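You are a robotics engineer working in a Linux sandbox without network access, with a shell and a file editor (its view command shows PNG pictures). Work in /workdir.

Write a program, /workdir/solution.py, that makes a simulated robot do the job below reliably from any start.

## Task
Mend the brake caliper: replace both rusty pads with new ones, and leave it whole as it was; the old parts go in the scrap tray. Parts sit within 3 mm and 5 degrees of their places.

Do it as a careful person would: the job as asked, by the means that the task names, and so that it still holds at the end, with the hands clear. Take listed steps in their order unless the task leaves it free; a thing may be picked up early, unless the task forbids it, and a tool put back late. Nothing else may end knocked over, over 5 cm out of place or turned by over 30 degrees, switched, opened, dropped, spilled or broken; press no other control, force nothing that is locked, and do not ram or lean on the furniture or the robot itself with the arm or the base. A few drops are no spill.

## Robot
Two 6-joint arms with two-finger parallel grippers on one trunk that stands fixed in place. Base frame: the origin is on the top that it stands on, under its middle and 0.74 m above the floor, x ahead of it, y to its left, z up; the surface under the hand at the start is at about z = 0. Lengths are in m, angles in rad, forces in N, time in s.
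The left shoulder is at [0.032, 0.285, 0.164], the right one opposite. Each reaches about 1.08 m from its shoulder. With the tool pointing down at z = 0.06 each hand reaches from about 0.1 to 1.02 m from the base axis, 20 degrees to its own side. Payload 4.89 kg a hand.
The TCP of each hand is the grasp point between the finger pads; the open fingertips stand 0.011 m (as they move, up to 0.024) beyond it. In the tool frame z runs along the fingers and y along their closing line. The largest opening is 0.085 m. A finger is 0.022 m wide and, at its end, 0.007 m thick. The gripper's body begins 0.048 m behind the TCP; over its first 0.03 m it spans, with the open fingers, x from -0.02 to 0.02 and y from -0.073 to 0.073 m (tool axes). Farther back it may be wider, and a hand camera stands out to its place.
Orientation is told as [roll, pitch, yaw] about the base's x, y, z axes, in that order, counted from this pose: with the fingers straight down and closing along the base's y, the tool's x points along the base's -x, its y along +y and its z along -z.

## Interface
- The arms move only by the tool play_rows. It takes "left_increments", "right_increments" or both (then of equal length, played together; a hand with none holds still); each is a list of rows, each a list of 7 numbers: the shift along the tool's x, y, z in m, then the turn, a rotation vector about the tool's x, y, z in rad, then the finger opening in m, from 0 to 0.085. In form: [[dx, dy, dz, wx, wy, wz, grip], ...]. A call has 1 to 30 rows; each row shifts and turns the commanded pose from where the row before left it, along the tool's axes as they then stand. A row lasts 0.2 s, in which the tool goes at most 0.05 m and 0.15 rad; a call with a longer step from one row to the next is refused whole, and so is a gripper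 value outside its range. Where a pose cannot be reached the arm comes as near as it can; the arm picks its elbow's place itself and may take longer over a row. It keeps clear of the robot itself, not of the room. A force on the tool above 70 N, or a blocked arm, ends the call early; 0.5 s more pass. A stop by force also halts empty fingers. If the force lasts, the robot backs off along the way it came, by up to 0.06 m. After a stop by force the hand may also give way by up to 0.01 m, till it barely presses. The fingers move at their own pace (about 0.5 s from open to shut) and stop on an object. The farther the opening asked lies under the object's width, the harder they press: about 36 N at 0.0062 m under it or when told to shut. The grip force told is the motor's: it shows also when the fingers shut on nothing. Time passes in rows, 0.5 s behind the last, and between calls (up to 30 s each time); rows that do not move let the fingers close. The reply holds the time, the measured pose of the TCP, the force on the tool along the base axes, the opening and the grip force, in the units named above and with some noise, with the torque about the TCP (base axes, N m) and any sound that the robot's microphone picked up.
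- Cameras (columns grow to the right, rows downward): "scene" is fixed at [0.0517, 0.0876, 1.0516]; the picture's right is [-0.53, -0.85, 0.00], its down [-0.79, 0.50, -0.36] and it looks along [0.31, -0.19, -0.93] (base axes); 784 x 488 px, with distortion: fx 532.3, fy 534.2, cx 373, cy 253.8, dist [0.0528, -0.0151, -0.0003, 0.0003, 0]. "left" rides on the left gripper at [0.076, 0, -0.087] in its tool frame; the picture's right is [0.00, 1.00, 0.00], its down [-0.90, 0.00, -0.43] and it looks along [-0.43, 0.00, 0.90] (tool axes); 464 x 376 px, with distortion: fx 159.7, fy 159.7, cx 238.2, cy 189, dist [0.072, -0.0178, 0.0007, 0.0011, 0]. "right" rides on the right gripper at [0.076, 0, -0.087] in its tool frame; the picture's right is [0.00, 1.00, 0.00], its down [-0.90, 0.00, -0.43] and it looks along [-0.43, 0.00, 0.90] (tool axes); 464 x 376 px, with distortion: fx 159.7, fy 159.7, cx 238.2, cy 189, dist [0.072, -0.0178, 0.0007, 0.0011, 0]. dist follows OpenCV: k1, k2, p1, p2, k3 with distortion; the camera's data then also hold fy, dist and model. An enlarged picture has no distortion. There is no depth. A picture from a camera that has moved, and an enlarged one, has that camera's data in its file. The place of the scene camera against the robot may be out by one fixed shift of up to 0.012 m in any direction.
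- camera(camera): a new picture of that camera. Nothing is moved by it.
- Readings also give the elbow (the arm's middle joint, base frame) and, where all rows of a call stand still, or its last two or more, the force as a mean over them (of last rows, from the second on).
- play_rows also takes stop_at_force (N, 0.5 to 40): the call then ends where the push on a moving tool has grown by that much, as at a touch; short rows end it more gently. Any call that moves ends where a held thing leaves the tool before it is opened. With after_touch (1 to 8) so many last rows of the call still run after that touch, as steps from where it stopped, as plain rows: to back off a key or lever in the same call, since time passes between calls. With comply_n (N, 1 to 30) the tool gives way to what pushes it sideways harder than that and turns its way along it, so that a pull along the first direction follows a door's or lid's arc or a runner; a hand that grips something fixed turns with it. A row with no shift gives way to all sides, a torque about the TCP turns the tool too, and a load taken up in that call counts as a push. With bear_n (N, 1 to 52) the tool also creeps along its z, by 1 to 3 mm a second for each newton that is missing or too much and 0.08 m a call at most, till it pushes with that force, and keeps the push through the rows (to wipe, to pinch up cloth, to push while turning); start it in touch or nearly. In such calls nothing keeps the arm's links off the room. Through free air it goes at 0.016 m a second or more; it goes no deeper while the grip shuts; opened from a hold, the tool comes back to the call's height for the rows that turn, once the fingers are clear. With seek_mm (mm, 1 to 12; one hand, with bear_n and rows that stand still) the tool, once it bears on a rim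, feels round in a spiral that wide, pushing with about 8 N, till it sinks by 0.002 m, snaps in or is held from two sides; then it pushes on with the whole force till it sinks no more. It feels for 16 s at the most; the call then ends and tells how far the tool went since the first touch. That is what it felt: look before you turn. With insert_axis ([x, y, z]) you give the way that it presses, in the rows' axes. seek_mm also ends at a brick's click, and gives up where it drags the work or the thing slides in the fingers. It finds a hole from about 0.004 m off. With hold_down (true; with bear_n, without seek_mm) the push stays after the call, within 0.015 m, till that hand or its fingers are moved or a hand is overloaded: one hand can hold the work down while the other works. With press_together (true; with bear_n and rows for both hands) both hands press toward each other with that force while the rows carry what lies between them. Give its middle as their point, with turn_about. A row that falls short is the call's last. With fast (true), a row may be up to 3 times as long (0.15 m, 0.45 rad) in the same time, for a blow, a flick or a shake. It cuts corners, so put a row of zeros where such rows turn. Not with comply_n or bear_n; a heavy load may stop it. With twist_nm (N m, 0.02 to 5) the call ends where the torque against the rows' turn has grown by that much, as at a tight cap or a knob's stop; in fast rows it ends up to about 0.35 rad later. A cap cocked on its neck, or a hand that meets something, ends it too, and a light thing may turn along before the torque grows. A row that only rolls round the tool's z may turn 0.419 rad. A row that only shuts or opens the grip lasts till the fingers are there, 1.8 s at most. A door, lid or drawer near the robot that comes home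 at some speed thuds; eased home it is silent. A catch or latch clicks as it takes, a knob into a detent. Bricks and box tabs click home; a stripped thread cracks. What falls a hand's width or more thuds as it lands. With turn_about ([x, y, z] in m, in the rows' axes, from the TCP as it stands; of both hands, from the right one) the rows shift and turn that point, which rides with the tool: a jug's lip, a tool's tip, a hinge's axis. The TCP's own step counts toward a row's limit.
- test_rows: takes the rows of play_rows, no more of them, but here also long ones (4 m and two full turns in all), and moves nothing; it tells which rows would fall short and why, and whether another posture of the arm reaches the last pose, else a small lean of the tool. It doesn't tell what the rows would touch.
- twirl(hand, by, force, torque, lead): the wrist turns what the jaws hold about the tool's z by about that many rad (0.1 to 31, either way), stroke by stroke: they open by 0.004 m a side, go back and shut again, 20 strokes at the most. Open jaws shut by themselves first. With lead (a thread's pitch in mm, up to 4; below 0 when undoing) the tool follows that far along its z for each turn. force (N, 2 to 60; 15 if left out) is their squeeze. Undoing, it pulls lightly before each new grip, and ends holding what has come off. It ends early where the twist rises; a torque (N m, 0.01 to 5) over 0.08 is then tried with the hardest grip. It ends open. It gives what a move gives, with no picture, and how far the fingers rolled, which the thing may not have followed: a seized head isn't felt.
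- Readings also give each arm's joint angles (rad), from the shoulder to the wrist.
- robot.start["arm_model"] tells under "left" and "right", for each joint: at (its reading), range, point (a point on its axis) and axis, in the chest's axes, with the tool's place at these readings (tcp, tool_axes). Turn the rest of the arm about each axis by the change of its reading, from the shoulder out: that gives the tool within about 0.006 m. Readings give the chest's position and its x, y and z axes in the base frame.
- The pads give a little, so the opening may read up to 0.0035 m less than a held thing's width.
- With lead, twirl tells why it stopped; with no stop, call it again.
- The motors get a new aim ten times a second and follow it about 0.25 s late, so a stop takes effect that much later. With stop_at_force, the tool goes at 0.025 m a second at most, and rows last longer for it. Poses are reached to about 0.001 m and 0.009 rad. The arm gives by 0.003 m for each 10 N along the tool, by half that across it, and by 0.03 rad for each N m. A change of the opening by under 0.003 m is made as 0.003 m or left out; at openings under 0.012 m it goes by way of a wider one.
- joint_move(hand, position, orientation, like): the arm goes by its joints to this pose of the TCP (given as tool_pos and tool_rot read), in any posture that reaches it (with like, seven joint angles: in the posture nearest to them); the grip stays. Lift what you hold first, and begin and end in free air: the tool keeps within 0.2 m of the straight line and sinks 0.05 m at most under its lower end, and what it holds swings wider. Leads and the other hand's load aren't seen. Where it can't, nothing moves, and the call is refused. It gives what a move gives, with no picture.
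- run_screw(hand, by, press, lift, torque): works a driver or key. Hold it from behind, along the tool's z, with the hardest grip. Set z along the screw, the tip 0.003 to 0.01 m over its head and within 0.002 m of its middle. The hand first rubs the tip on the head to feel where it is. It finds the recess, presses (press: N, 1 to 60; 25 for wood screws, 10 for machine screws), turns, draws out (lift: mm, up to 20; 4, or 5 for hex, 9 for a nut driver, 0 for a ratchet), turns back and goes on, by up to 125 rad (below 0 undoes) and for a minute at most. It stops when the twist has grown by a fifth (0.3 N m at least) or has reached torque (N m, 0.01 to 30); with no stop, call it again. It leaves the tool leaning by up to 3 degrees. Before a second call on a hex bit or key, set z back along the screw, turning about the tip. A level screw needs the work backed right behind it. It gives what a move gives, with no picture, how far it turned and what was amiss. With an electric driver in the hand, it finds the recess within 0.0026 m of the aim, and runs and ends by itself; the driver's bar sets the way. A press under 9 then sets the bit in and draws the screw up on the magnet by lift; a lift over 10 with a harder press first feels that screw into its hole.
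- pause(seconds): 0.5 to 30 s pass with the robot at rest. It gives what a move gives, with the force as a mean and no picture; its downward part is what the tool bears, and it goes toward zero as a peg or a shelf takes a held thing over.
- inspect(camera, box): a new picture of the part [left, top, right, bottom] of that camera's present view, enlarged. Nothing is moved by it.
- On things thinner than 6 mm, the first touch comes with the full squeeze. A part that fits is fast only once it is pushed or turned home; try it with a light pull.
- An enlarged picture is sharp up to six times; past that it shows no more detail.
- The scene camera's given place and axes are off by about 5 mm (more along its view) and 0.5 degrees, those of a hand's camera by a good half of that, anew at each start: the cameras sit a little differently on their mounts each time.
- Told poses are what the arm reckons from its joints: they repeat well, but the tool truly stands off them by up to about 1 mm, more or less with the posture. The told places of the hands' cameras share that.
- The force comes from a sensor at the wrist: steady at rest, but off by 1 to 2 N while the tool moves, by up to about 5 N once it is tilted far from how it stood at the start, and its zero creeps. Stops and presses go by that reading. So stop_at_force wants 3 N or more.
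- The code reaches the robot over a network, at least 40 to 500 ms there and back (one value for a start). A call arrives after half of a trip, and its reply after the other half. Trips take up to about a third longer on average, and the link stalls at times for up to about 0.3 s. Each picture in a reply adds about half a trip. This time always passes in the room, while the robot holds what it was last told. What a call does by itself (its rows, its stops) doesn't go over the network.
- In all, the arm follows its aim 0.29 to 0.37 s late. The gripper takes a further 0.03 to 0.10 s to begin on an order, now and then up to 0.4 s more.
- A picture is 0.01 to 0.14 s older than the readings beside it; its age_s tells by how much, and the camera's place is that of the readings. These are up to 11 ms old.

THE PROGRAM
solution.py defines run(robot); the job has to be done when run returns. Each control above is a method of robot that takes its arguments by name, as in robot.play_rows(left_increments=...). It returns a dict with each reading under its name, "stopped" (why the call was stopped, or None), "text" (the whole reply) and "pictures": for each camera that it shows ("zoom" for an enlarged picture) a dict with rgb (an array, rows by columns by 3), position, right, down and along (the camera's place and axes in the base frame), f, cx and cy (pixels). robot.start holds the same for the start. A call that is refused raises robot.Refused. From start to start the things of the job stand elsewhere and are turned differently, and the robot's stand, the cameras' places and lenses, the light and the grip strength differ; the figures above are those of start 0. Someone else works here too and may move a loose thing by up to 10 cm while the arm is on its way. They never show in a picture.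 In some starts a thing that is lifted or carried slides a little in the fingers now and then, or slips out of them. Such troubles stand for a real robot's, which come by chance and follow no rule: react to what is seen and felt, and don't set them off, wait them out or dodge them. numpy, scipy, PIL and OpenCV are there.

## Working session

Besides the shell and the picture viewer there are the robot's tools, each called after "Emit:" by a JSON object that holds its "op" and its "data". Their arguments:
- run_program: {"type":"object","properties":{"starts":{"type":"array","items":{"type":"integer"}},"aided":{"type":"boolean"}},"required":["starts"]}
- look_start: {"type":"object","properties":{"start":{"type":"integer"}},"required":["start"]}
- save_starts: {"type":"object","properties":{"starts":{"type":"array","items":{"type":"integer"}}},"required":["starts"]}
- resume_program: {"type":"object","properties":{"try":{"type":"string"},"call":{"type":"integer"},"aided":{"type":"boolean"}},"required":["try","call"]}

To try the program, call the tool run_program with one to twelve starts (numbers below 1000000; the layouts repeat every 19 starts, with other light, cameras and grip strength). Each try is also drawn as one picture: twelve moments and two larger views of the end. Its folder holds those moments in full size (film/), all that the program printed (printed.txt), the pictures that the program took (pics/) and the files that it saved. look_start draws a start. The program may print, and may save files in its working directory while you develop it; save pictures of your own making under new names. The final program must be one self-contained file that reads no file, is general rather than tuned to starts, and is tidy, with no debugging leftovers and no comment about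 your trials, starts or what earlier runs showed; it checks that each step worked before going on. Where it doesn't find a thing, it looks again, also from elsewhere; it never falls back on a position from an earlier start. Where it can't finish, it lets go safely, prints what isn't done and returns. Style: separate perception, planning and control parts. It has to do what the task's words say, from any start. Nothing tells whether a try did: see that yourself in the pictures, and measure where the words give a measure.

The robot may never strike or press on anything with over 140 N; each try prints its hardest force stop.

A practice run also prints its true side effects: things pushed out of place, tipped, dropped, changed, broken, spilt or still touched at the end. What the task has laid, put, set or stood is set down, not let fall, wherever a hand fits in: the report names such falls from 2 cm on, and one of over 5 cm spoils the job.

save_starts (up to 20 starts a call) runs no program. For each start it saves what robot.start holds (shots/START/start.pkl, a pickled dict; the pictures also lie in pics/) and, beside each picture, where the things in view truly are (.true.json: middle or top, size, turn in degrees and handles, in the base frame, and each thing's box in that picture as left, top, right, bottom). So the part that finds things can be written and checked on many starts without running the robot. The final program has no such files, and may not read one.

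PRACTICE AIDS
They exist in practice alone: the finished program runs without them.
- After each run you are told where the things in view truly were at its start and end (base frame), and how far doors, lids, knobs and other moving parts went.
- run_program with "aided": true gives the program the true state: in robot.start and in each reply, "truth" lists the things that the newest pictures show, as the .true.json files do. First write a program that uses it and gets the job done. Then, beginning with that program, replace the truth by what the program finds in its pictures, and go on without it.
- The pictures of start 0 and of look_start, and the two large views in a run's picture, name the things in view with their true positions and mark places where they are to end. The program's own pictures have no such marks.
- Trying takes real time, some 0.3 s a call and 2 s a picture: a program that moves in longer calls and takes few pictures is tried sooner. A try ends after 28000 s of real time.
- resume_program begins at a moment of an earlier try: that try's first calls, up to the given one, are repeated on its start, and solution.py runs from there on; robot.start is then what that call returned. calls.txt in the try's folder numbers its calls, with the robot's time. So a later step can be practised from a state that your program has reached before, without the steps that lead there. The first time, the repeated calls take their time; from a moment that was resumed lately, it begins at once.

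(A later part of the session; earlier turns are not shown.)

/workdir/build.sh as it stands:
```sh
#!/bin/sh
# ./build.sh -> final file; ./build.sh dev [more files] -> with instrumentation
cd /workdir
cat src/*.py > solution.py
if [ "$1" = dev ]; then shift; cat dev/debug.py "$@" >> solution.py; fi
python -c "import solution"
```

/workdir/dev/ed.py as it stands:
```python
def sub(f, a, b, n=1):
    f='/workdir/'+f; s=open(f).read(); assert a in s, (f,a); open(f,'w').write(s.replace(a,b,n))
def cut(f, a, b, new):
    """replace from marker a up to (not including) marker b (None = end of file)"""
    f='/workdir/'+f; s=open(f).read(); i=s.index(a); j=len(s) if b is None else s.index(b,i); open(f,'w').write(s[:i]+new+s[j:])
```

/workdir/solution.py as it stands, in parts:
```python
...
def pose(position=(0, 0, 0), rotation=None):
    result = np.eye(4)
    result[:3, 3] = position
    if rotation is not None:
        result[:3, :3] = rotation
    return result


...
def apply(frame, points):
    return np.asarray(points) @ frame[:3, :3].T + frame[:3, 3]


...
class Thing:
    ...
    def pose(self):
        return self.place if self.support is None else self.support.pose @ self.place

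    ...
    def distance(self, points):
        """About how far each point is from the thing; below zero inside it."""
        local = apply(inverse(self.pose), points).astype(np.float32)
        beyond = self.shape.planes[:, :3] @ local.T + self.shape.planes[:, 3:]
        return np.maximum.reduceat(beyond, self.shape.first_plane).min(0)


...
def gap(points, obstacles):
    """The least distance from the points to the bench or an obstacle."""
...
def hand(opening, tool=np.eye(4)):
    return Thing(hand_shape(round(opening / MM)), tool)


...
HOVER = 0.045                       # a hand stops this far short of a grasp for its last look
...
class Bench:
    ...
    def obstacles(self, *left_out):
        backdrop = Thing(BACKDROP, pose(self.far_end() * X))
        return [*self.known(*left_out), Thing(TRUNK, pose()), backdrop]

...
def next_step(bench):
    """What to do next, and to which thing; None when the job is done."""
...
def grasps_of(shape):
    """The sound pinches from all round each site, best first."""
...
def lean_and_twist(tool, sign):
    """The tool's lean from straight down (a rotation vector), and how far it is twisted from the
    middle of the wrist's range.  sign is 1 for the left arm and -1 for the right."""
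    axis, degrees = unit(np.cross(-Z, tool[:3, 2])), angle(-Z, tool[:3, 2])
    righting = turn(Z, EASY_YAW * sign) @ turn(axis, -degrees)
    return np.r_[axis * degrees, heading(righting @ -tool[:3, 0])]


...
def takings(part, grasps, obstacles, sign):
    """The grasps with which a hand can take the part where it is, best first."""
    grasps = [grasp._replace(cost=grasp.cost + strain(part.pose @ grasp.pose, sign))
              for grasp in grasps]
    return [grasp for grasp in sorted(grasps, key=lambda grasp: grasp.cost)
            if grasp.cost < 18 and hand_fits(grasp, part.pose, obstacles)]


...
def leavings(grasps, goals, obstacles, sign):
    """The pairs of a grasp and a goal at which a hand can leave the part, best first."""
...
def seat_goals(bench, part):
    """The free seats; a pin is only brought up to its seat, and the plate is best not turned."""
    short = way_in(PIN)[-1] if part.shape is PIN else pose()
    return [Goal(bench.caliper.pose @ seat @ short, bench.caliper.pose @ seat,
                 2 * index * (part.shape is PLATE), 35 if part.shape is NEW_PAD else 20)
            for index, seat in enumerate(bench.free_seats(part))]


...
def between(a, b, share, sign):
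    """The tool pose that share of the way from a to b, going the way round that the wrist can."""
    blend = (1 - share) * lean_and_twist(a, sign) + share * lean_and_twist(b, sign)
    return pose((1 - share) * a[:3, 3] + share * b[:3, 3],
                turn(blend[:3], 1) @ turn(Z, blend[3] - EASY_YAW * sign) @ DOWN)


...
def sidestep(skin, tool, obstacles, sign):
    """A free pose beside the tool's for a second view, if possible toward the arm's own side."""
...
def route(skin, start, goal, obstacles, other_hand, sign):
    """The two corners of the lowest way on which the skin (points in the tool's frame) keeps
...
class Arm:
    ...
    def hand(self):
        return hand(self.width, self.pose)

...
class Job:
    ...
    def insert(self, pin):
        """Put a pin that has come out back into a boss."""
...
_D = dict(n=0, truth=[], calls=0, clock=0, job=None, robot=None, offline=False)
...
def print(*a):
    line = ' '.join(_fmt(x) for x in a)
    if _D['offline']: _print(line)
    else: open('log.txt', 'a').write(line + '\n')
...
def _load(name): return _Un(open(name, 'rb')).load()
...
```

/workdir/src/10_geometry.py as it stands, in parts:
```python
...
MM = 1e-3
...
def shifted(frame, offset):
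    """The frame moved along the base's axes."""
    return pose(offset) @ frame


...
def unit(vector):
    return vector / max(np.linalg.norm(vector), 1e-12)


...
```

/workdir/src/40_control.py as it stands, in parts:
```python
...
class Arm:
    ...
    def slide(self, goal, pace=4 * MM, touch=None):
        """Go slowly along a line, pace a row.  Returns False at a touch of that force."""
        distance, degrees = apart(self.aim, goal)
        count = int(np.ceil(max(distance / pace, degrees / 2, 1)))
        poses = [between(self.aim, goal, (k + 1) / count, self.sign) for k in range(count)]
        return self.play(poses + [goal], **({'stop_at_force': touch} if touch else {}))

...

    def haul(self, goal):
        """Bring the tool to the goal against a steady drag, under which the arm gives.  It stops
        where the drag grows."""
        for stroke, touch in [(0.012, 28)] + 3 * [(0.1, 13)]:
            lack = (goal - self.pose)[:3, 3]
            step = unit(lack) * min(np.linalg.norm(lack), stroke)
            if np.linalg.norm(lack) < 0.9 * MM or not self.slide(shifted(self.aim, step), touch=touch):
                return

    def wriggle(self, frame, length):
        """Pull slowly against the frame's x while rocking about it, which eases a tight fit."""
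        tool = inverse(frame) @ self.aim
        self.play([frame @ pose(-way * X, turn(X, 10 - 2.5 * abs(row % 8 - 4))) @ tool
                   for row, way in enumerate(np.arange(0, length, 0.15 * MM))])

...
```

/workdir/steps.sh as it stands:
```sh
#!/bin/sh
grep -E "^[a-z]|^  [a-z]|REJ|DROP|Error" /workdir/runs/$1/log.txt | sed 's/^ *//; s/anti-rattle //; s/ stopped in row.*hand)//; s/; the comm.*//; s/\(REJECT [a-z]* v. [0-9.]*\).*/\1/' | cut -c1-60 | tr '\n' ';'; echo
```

```bash
cd /workdir && for d in runs/030_start*; do echo "== $d"; awk '/^push home/{f=1} f' $d/log.txt | grep -E "haul|SOUND|touch right" | sed 's/^ *//; s/\[[^]]*\] \[[^]]*\] F/F/' | cut -c1-70 | tr '\n' ';' ; echo; done
```

```text
== runs/030_start301

== runs/030_start302
286/592s haul [-0.2 -0.3 0.5] w12.0 F [-11.9 -0.6 0.8];289/596s touch right [243.9 -85.9 142.1] F [0.2 0 -1.9];291/600s touch right [243.7 -85.9 135.1] F [0.6 0.2 -0.6];295/606s haul [0.2 -0.2 -0.7] w12.0 F [-12.9 -1.3 1.5];309/627s haul [0.6 -0.2 0.1] w0.0 F [-13.5 3.4 2.2];339/684s haul [0.2 0.5 0.2] w12.0 F [-15 0.3 -1.5];344/691s touch right [243.6 -34.4 141.9] F [-0.2 0 -1.1];350/700s haul [-0.6 0.2 0.1] w11.6 F [-16.2 0.5 -0.4];366/724s haul [0.5 -0.1 -0.2] w0.0 F [-18.5 2 2.3];
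== runs/030_start303
285/617s haul [0 -0.1 0.2] w12.0 F [-16.3 -0.8 0];290/625s touch right [293.9 14.4 142.5] F [0.1 -1 -1.2];292/629s touch right [293.6 14.4 135.8] F [1.3 -1.1 0.1];297/636s haul [-0.3 0 -0.4] w12.0 F [-18.5 -2.6 1.9];315/665s haul [-0.2 0 -0.1] w0.0 F [-24.7 -2.5 12.2];348/729s haul [-1.2 -0.3 0.3] w12.0 F [-2.4 -1.8 -0.2];351/734s touch right [295.2 65.8 142.9] F [0.3 -1.5 -1.8];353/738s touch right [295.4 66.2 135.6] F [1.5 0.2 0.2];359/746s haul [-0.6 -0.1 -0.7] w12.0 F [-5.9 1.7 4.2];373/770s haul [0.3 0 -0.6] w0.0 F [-13.8 0.8 3.6];
== runs/030_start305
284/617s haul [0.3 -0.2 0.5] w12.1 F [-12.3 0.3 -0.6];288/624s touch right [244.1 -86.3 142.4] F [-0.5 -0.5 -1.2];290/627s touch right [244.4 -86.4 135.1] F [-0.1 0.3 0.2];296/636s haul [-0.1 -0.2 -0.9] w12.1 F [-16.8 2.5 6.8];311/660s haul [0.6 -0.5 -0.2] w0.0 F [-20.4 3.2 6.1];343/723s haul [-0.2 0.2 0.2] w12.1 F [-16.2 -1.4 -2.4];348/730s touch right [245.3 -34.7 141.6] F [-0.3 -0.3 -1.2];350/734s touch right [245.5 -34 134.6] F [-0.2 -1 0.3];354/740s haul [0.3 -0.2 -0.7] w12.1 F [-18.7 -1.8 1.3];369/764s haul [0.7 0 -0.1] w0.0 F [-19.2 -1.9 3];
== runs/030_start306
282/616s haul [0 0 -0.1] w12.0 F [-16.3 0.2 -1];289/628s touch right [193.4 14.2 136.2] F [0.5 -1.1 0.4];293/634s haul [0.1 -0.1 -0.4] w12.0 F [-18.5 -0.9 0.5];308/659s haul [0.3 0.2 -0.6] w0.0 F [-21.4 -1 6.8];339/721s haul [0.4 -0.1 0.5] w12.0 F [-14 -0.2 -0.9];343/728s touch right [193.7 65.4 142.9] F [-0.5 -0.3 -1.7];345/732s touch right [194 65.5 135.3] F [0.5 0.6 0.5];351/740s haul [-0.2 -0.3 -1.2] w12.0 F [-16.3 -0.2 7.3];369/768s haul [0.3 -0.3 -0.9] w0.0 F [-19.6 2.7 7.7];
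== runs/030_start307

== runs/030_start309
284/702s haul [-0.6 -0.2 -0.1] w11.9 F [-10.7 -0.7 -1];290/713s touch right [244.2 -85.9 136.4] F [0 -1 -0.5];294/721s haul [0.6 -0.1 -0.2] w11.9 F [-13 0.1 1.3];308/748s haul [0.5 0.2 -0.2] w0.0 F [-14.1 -2.8 3];336/815s haul [-0.4 -0.2 0] w11.9 F [-10.9 -1.2 -1.4];339/821s touch right [244.1 -34.2 142.3] F [-0.8 -1 -1.3];341/825s touch right [244.4 -33.8 135.6] F [-0.4 -0.8 -0.3];345/832s haul [0 -0.3 -0.4] w11.9 F [-12.7 -2.6 1.6];359/860s haul [0.5 0 -0.2] w0.0 F [-13.8 -1.5 2.2];
== runs/030_start312
282/561s haul [0.1 -0.3 -0.2] w12.1 F [-13.2 0.5 -1.3];286/567s touch right [293.5 -85.7 142.3] F [0.4 -0.4 -1];288/571s touch right [293.5 -85.9 135.4] F [1.1 0.1 -0.8];292/576s haul [0.3 -0.1 -0.2] w12.1 F [-15.1 -1.1 0];308/599s haul [0.4 0.2 -0.4] w0.0 F [-18 -3.9 6.4];339/655s haul [0.4 0.1 0.6] w12.1 F [-13.7 0.6 -0.6];344/662s touch right [294 -34 142.5] F [0.3 -0.1 -1.2];346/665s touch right [294.3 -33.9 135.4] F [1.1 1.2 -0.9];350/671s haul [0.2 -0.2 -0.1] w12.1 F [-16.5 5 0.2];367/695s haul [0.3 -0.4 -0.2] w0.0 F [-18.1 2.3 5.4];
== runs/030_start313
314/666s haul [-1 -0.4 0] w12.0 F [-12.5 -0.4 -1.8];319/674s touch right [294.4 -136.5 143.1] F [0.3 -0.7 -0.8];321/678s touch right [294.3 -136.5 136.1] F [1.8 0.3 0.5];326/685s haul [-0.3 0.3 -0.1] w12.0 F [-14.5 0.3 -0.3];341/710s haul [0.8 0.3 -0.2] w0.0 F [-18.4 -1.2 6.7];374/774s haul [-0.8 -0.3 -0.2] w6.0 F [-13 -2.7 1.9];384/791s haul [-0.4 -0.2 -0.4] w6.0 F [-14.6 0.8 -0.2];399/817s touch right [256 -86.8 135.2] F [0.5 0 0.2];399/817s haul [57.3 2.5 1.4] w0.0 F [0.5 0 0.2];446/895s haul [-0.7 0.3 -0.5] w5.5 F [-12 -0.9 -2.1];451/903s touch right [314 -90.4 142.9] F [-0.3 -0.7 -0.4];453/906s touch right [314.3 -90.5 134.6] F [0.7 0.3 0.4];457/913s haul [0.2 -0.3 0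] w5.5 F [-18.5 0.6 -1.2];473/943s haul [0.2 0.1 -0.1] w0.0 F [-20.1 -0.4 1.6];
== runs/030_start317
283/698s haul [-0.5 -0.1 0.4] w12.0 F [-12.1 0.3 -0.1];287/706s touch right [244.7 -86.3 143] F [0 -0.9 -0.5];289/710s touch right [244.7 -85.8 135.5] F [0.9 -0.8 0.7];294/719s haul [0.2 -0.2 -0.7] w12.0 F [-15.3 -0.5 5.2];310/748s haul [0.7 0.1 -0.4] w0.0 F [-16.8 -2.8 7.2];341/818s haul [0.2 0 0.4] w12.0 F [-16.6 0.4 -0.2];346/827s touch right [244.5 -34.5 143.5] F [0.1 -0.6 -0.8];352/839s haul [-0.2 0.2 -0.1] w11.6 F [-14.9 0.2 -0.3];370/872s haul [0.3 0.1 -1.1] w0.0 F [-25.6 -1.5 14];
```

```bash
cd /workdir && PYTHONPATH=dev python - <<'E'
from ed import *
cut('src/40_control.py', '    def haul(self, goal):', '    def wriggle(', '''    def haul(self, goal):
        """Bring the tool to the goal against a steady drag, under which the arm gives.  It stops
        where the drag grows so much that the held caliper would be dragged along."""
        for stroke, most in [(0.012, 28)] + 3 * [(0.1, 25)]:
            lack = (goal - self.pose)[:3, 3]
            way, length = unit(lack), min(np.linalg.norm(lack), stroke)
            touch = float(np.clip(most + self.force @ way, 6, 30))
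            if length < 0.9 * MM or not self.slide(shifted(self.aim, length * way), touch=touch):
                return

''')
E
sed -n '/def haul/,/def centre/p' src/40_control.py; ./build.sh dev && python -c "import solution"
```

```text
    def haul(self, goal):
        """Bring the tool to the goal against a steady drag, under which the arm gives.  It stops
        where the drag grows so much that the held caliper would be dragged along."""
        for stroke, most in [(0.012, 28)] + 3 * [(0.1, 25)]:
            lack = (goal - self.pose)[:3, 3]
            way, length = unit(lack), min(np.linalg.norm(lack), stroke)
            touch = float(np.clip(most + self.force @ way, 6, 30))
            if length < 0.9 * MM or not self.slide(shifted(self.aim, length * way), touch=touch):
                return

    def wriggle(self, frame, length):
        """Pull slowly against the frame's x while rocking about it, which eases a tight fit."""
        tool = inverse(frame) @ self.aim
        self.play([frame @ pose(-way * X, turn(X, 10 - 2.5 * abs(row % 8 - 4))) @ tool
                   for row, way in enumerate(np.arange(0, length, 0.15 * MM))])

    def centre_in_play(self, way):
```

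Emit:
{"op": "run_program", "data": {"starts": [301,307,306,313], "aided": true}}

```text
start 301: the program ran to its end; ended at 877 s after 406 calls; force stops 0; side effects: none; picture: runs/034_start301/film.png
truly, at the start (base frame, m): new blue pad middle [0.281, -0.298, 0.054], turned -64.0 degrees; new blue pad middle [0.229, -0.323, 0.054], turned 116.0 degrees; anti-rattle plate middle [0.28, -0.06, 0.123], turned -90.0 degrees; retaining pin middle [0.274, -0.034, 0.119], turned -90.0 degrees; retaining pin middle [0.274, -0.086, 0.119], turned -90.0 degrees; rusty pad middle [0.303, -0.06, 0.096], turned -90.0 degrees; rusty pad middle [0.257, -0.06, 0.096], turned 90.0 degrees; scrap tray inside top [0.265, 0.195, 0.004], turned -90.0 degrees; leaflet middle [0.545, -0.095, 0.133], turned -93.0 degrees; four-piston caliper middle [0.28, -0.06, 0.065], turned -90.0 degrees; scrap tray middle [0.265, 0.195, 0.014], turned -90.0 degrees
truly, at the end (base frame, m): new blue pad middle [0.299, -0.061, 0.096], turned -90.0 degrees; new blue pad middle [0.263, -0.06, 0.096], turned 90.0 degrees; anti-rattle plate middle [0.28, -0.06, 0.123], turned -90.0 degrees; retaining pin middle [0.275, -0.034, 0.12], turned -90.0 degrees; retaining pin middle [0.275, -0.086, 0.12], turned -90.0 degrees; rusty pad middle [0.266, 0.151, 0.008], turned -90.0 degrees; rusty pad middle [0.234, 0.24, 0.008], turned -179.0 degrees; scrap tray inside top [0.265, 0.195, 0.004], turned -90.0 degrees; leaflet middle [0.545, -0.095, 0.133], turned -93.0 degrees
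there is no clear way for the right arm | The caliper is mended.

start 307: the program ran to its end; ended at 890 s after 439 calls; force stops 0; side effects: none; picture: runs/034_start307/film.png
truly, at the start (base frame, m): new blue pad middle [0.25, -0.301, 0.054], turned -98.0 degrees; new blue pad middle [0.192, -0.293, 0.054], turned 82.0 degrees; anti-rattle plate middle [0.28, -0.06, 0.123], turned -90.0 degrees; retaining pin middle [0.274, -0.034, 0.119], turned -90.0 degrees; retaining pin middle [0.274, -0.086, 0.119], turned -90.0 degrees; rusty pad middle [0.303, -0.06, 0.096], turned -90.0 degrees; rusty pad middle [0.257, -0.06, 0.096], turned 90.0 degrees; scrap tray inside top [0.265, 0.195, 0.004], turned -90.0 degrees; leaflet middle [0.519, -0.167, 0.133], turned -77.0 degrees; four-piston caliper middle [0.28, -0.06, 0.065], turned -90.0 degrees; scrap tray middle [0.265, 0.195, 0.014], turned -90.0 degrees; pad stand middle [0.221, -0.297, 0.017], turned -98.0 degrees
truly, at the end (base frame, m): new blue pad middle [0.299, -0.061, 0.096], turned -90.0 degrees; new blue pad middle [0.263, -0.06, 0.096], turned 90.0 degrees; anti-rattle plate middle [0.281, -0.06, 0.123], turned 90.0 degrees; retaining pin middle [0.275, -0.034, 0.12], turned -90.0 degrees; retaining pin middle [0.275, -0.086, 0.12], turned -90.0 degrees; rusty pad middle [0.269, 0.151, 0.008], turned -90.0 degrees; rusty pad middle [0.237, 0.246, 0.008], turned -180.0 degrees; scrap tray inside top [0.265, 0.195, 0.004], turned -90.0 degrees; leaflet middle [0.519, -0.167, 0.133], turned -77.0 degrees
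the right arm stopped in row 8 (right hand): the held thing  | The caliper is mended.

start 306: the program ran to its end; ended at 827 s after 397 calls; force stops 0; side effects: none; picture: runs/034_start306/film.png
truly, at the start (base frame, m): new blue pad middle [0.312, -0.158, 0.054], turned -88.0 degrees; anti-rattle plate middle [0.28, 0.04, 0.123], turned -90.0 degrees; retaining pin middle [0.274, 0.066, 0.119], turned -90.0 degrees; retaining pin middle [0.274, 0.014, 0.119], turned -90.0 degrees; rusty pad middle [0.303, 0.04, 0.096], turned -90.0 degrees; rusty pad middle [0.257, 0.04, 0.096], turned 90.0 degrees; scrap tray inside top [0.265, 0.295, 0.004], turned -90.0 degrees; leaflet middle [0.489, 0.106, 0.133], turned -89.0 degrees; pad stand middle [0.283, -0.159, 0.017], turned -88.0 degrees; firing order chart middle [0.861, 0.04, 0.133], turned 90.0 degrees; four-piston caliper middle [0.28, 0.04, 0.065], turned -90.0 degrees
truly, at the end (base frame, m): new blue pad middle [0.299, 0.038, 0.096], turned -90.0 degrees; new blue pad middle [0.263, 0.04, 0.096], turned 90.0 degrees; anti-rattle plate middle [0.281, 0.04, 0.123], turned -90.0 degrees; retaining pin middle [0.275, 0.065, 0.12], turned -90.0 degrees; retaining pin middle [0.275, 0.013, 0.119], turned -90.0 degrees; rusty pad middle [0.231, 0.252, 0.008], turned -4.0 degrees; rusty pad middle [0.266, 0.342, 0.008], turned 180.0 degrees; scrap tray inside top [0.265, 0.295, 0.004], turned -90.0 degrees; leaflet middle [0.489, 0.106, 0.133], turned -89.0 degrees
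The caliper is mended.

start 313: the program ran to its end; ended at 1019 s after 503 calls; force stops 0; side effects: none; picture: runs/034_start313/film.png
truly, at the start (base frame, m): new blue pad middle [0.379, -0.304, 0.054], turned -78.0 degrees; new blue pad middle [0.323, -0.316, 0.054], turned 102.0 degrees; anti-rattle plate middle [0.38, -0.11, 0.123], turned -90.0 degrees; retaining pin middle [0.374, -0.084, 0.119], turned -90.0 degrees; retaining pin middle [0.374, -0.136, 0.119], turned -90.0 degrees; rusty pad middle [0.403, -0.11, 0.096], turned -90.0 degrees; rusty pad middle [0.357, -0.11, 0.096], turned 90.0 degrees; scrap tray inside top [0.365, 0.145, 0.004], turned -90.0 degrees; leaflet middle [0.646, -0.019, 0.133], turned -87.0 degrees; four-piston caliper middle [0.38, -0.11, 0.065], turned -90.0 degrees; scrap tray middle [0.365, 0.145, 0.014], turned -90.0 degrees; pad stand middle [0.351, -0.31, 0.017], turned -78.0 degrees
truly, at the end (base frame, m): new blue pad middle [0.4, -0.11, 0.096], turned -90.0 degrees; new blue pad middle [0.364, -0.111, 0.096], turned 90.0 degrees; anti-rattle plate middle [0.381, -0.11, 0.123], turned -90.0 degrees; retaining pin middle [0.376, -0.085, 0.119], turned -89.0 degrees; retaining pin middle [0.376, -0.137, 0.12], turned -90.0 degrees; rusty pad middle [0.335, 0.191, 0.008], turned 0.0 degrees; rusty pad middle [0.384, 0.101, 0.008], turned 89.0 degrees; scrap tray inside top [0.359, 0.145, 0.004], turned -91.0 degrees; leaflet middle [0.646, -0.019, 0.133], turned -87.0 degrees; four-piston caliper middle [0.382, -0.111, 0.065], turned -90.0 degrees; pad stand middle [0.351, -0.31, 0.017], turned -78.0 degrees
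the pin has not gone home | the rusty pad is not where it was expected | The caliper is mended.
```

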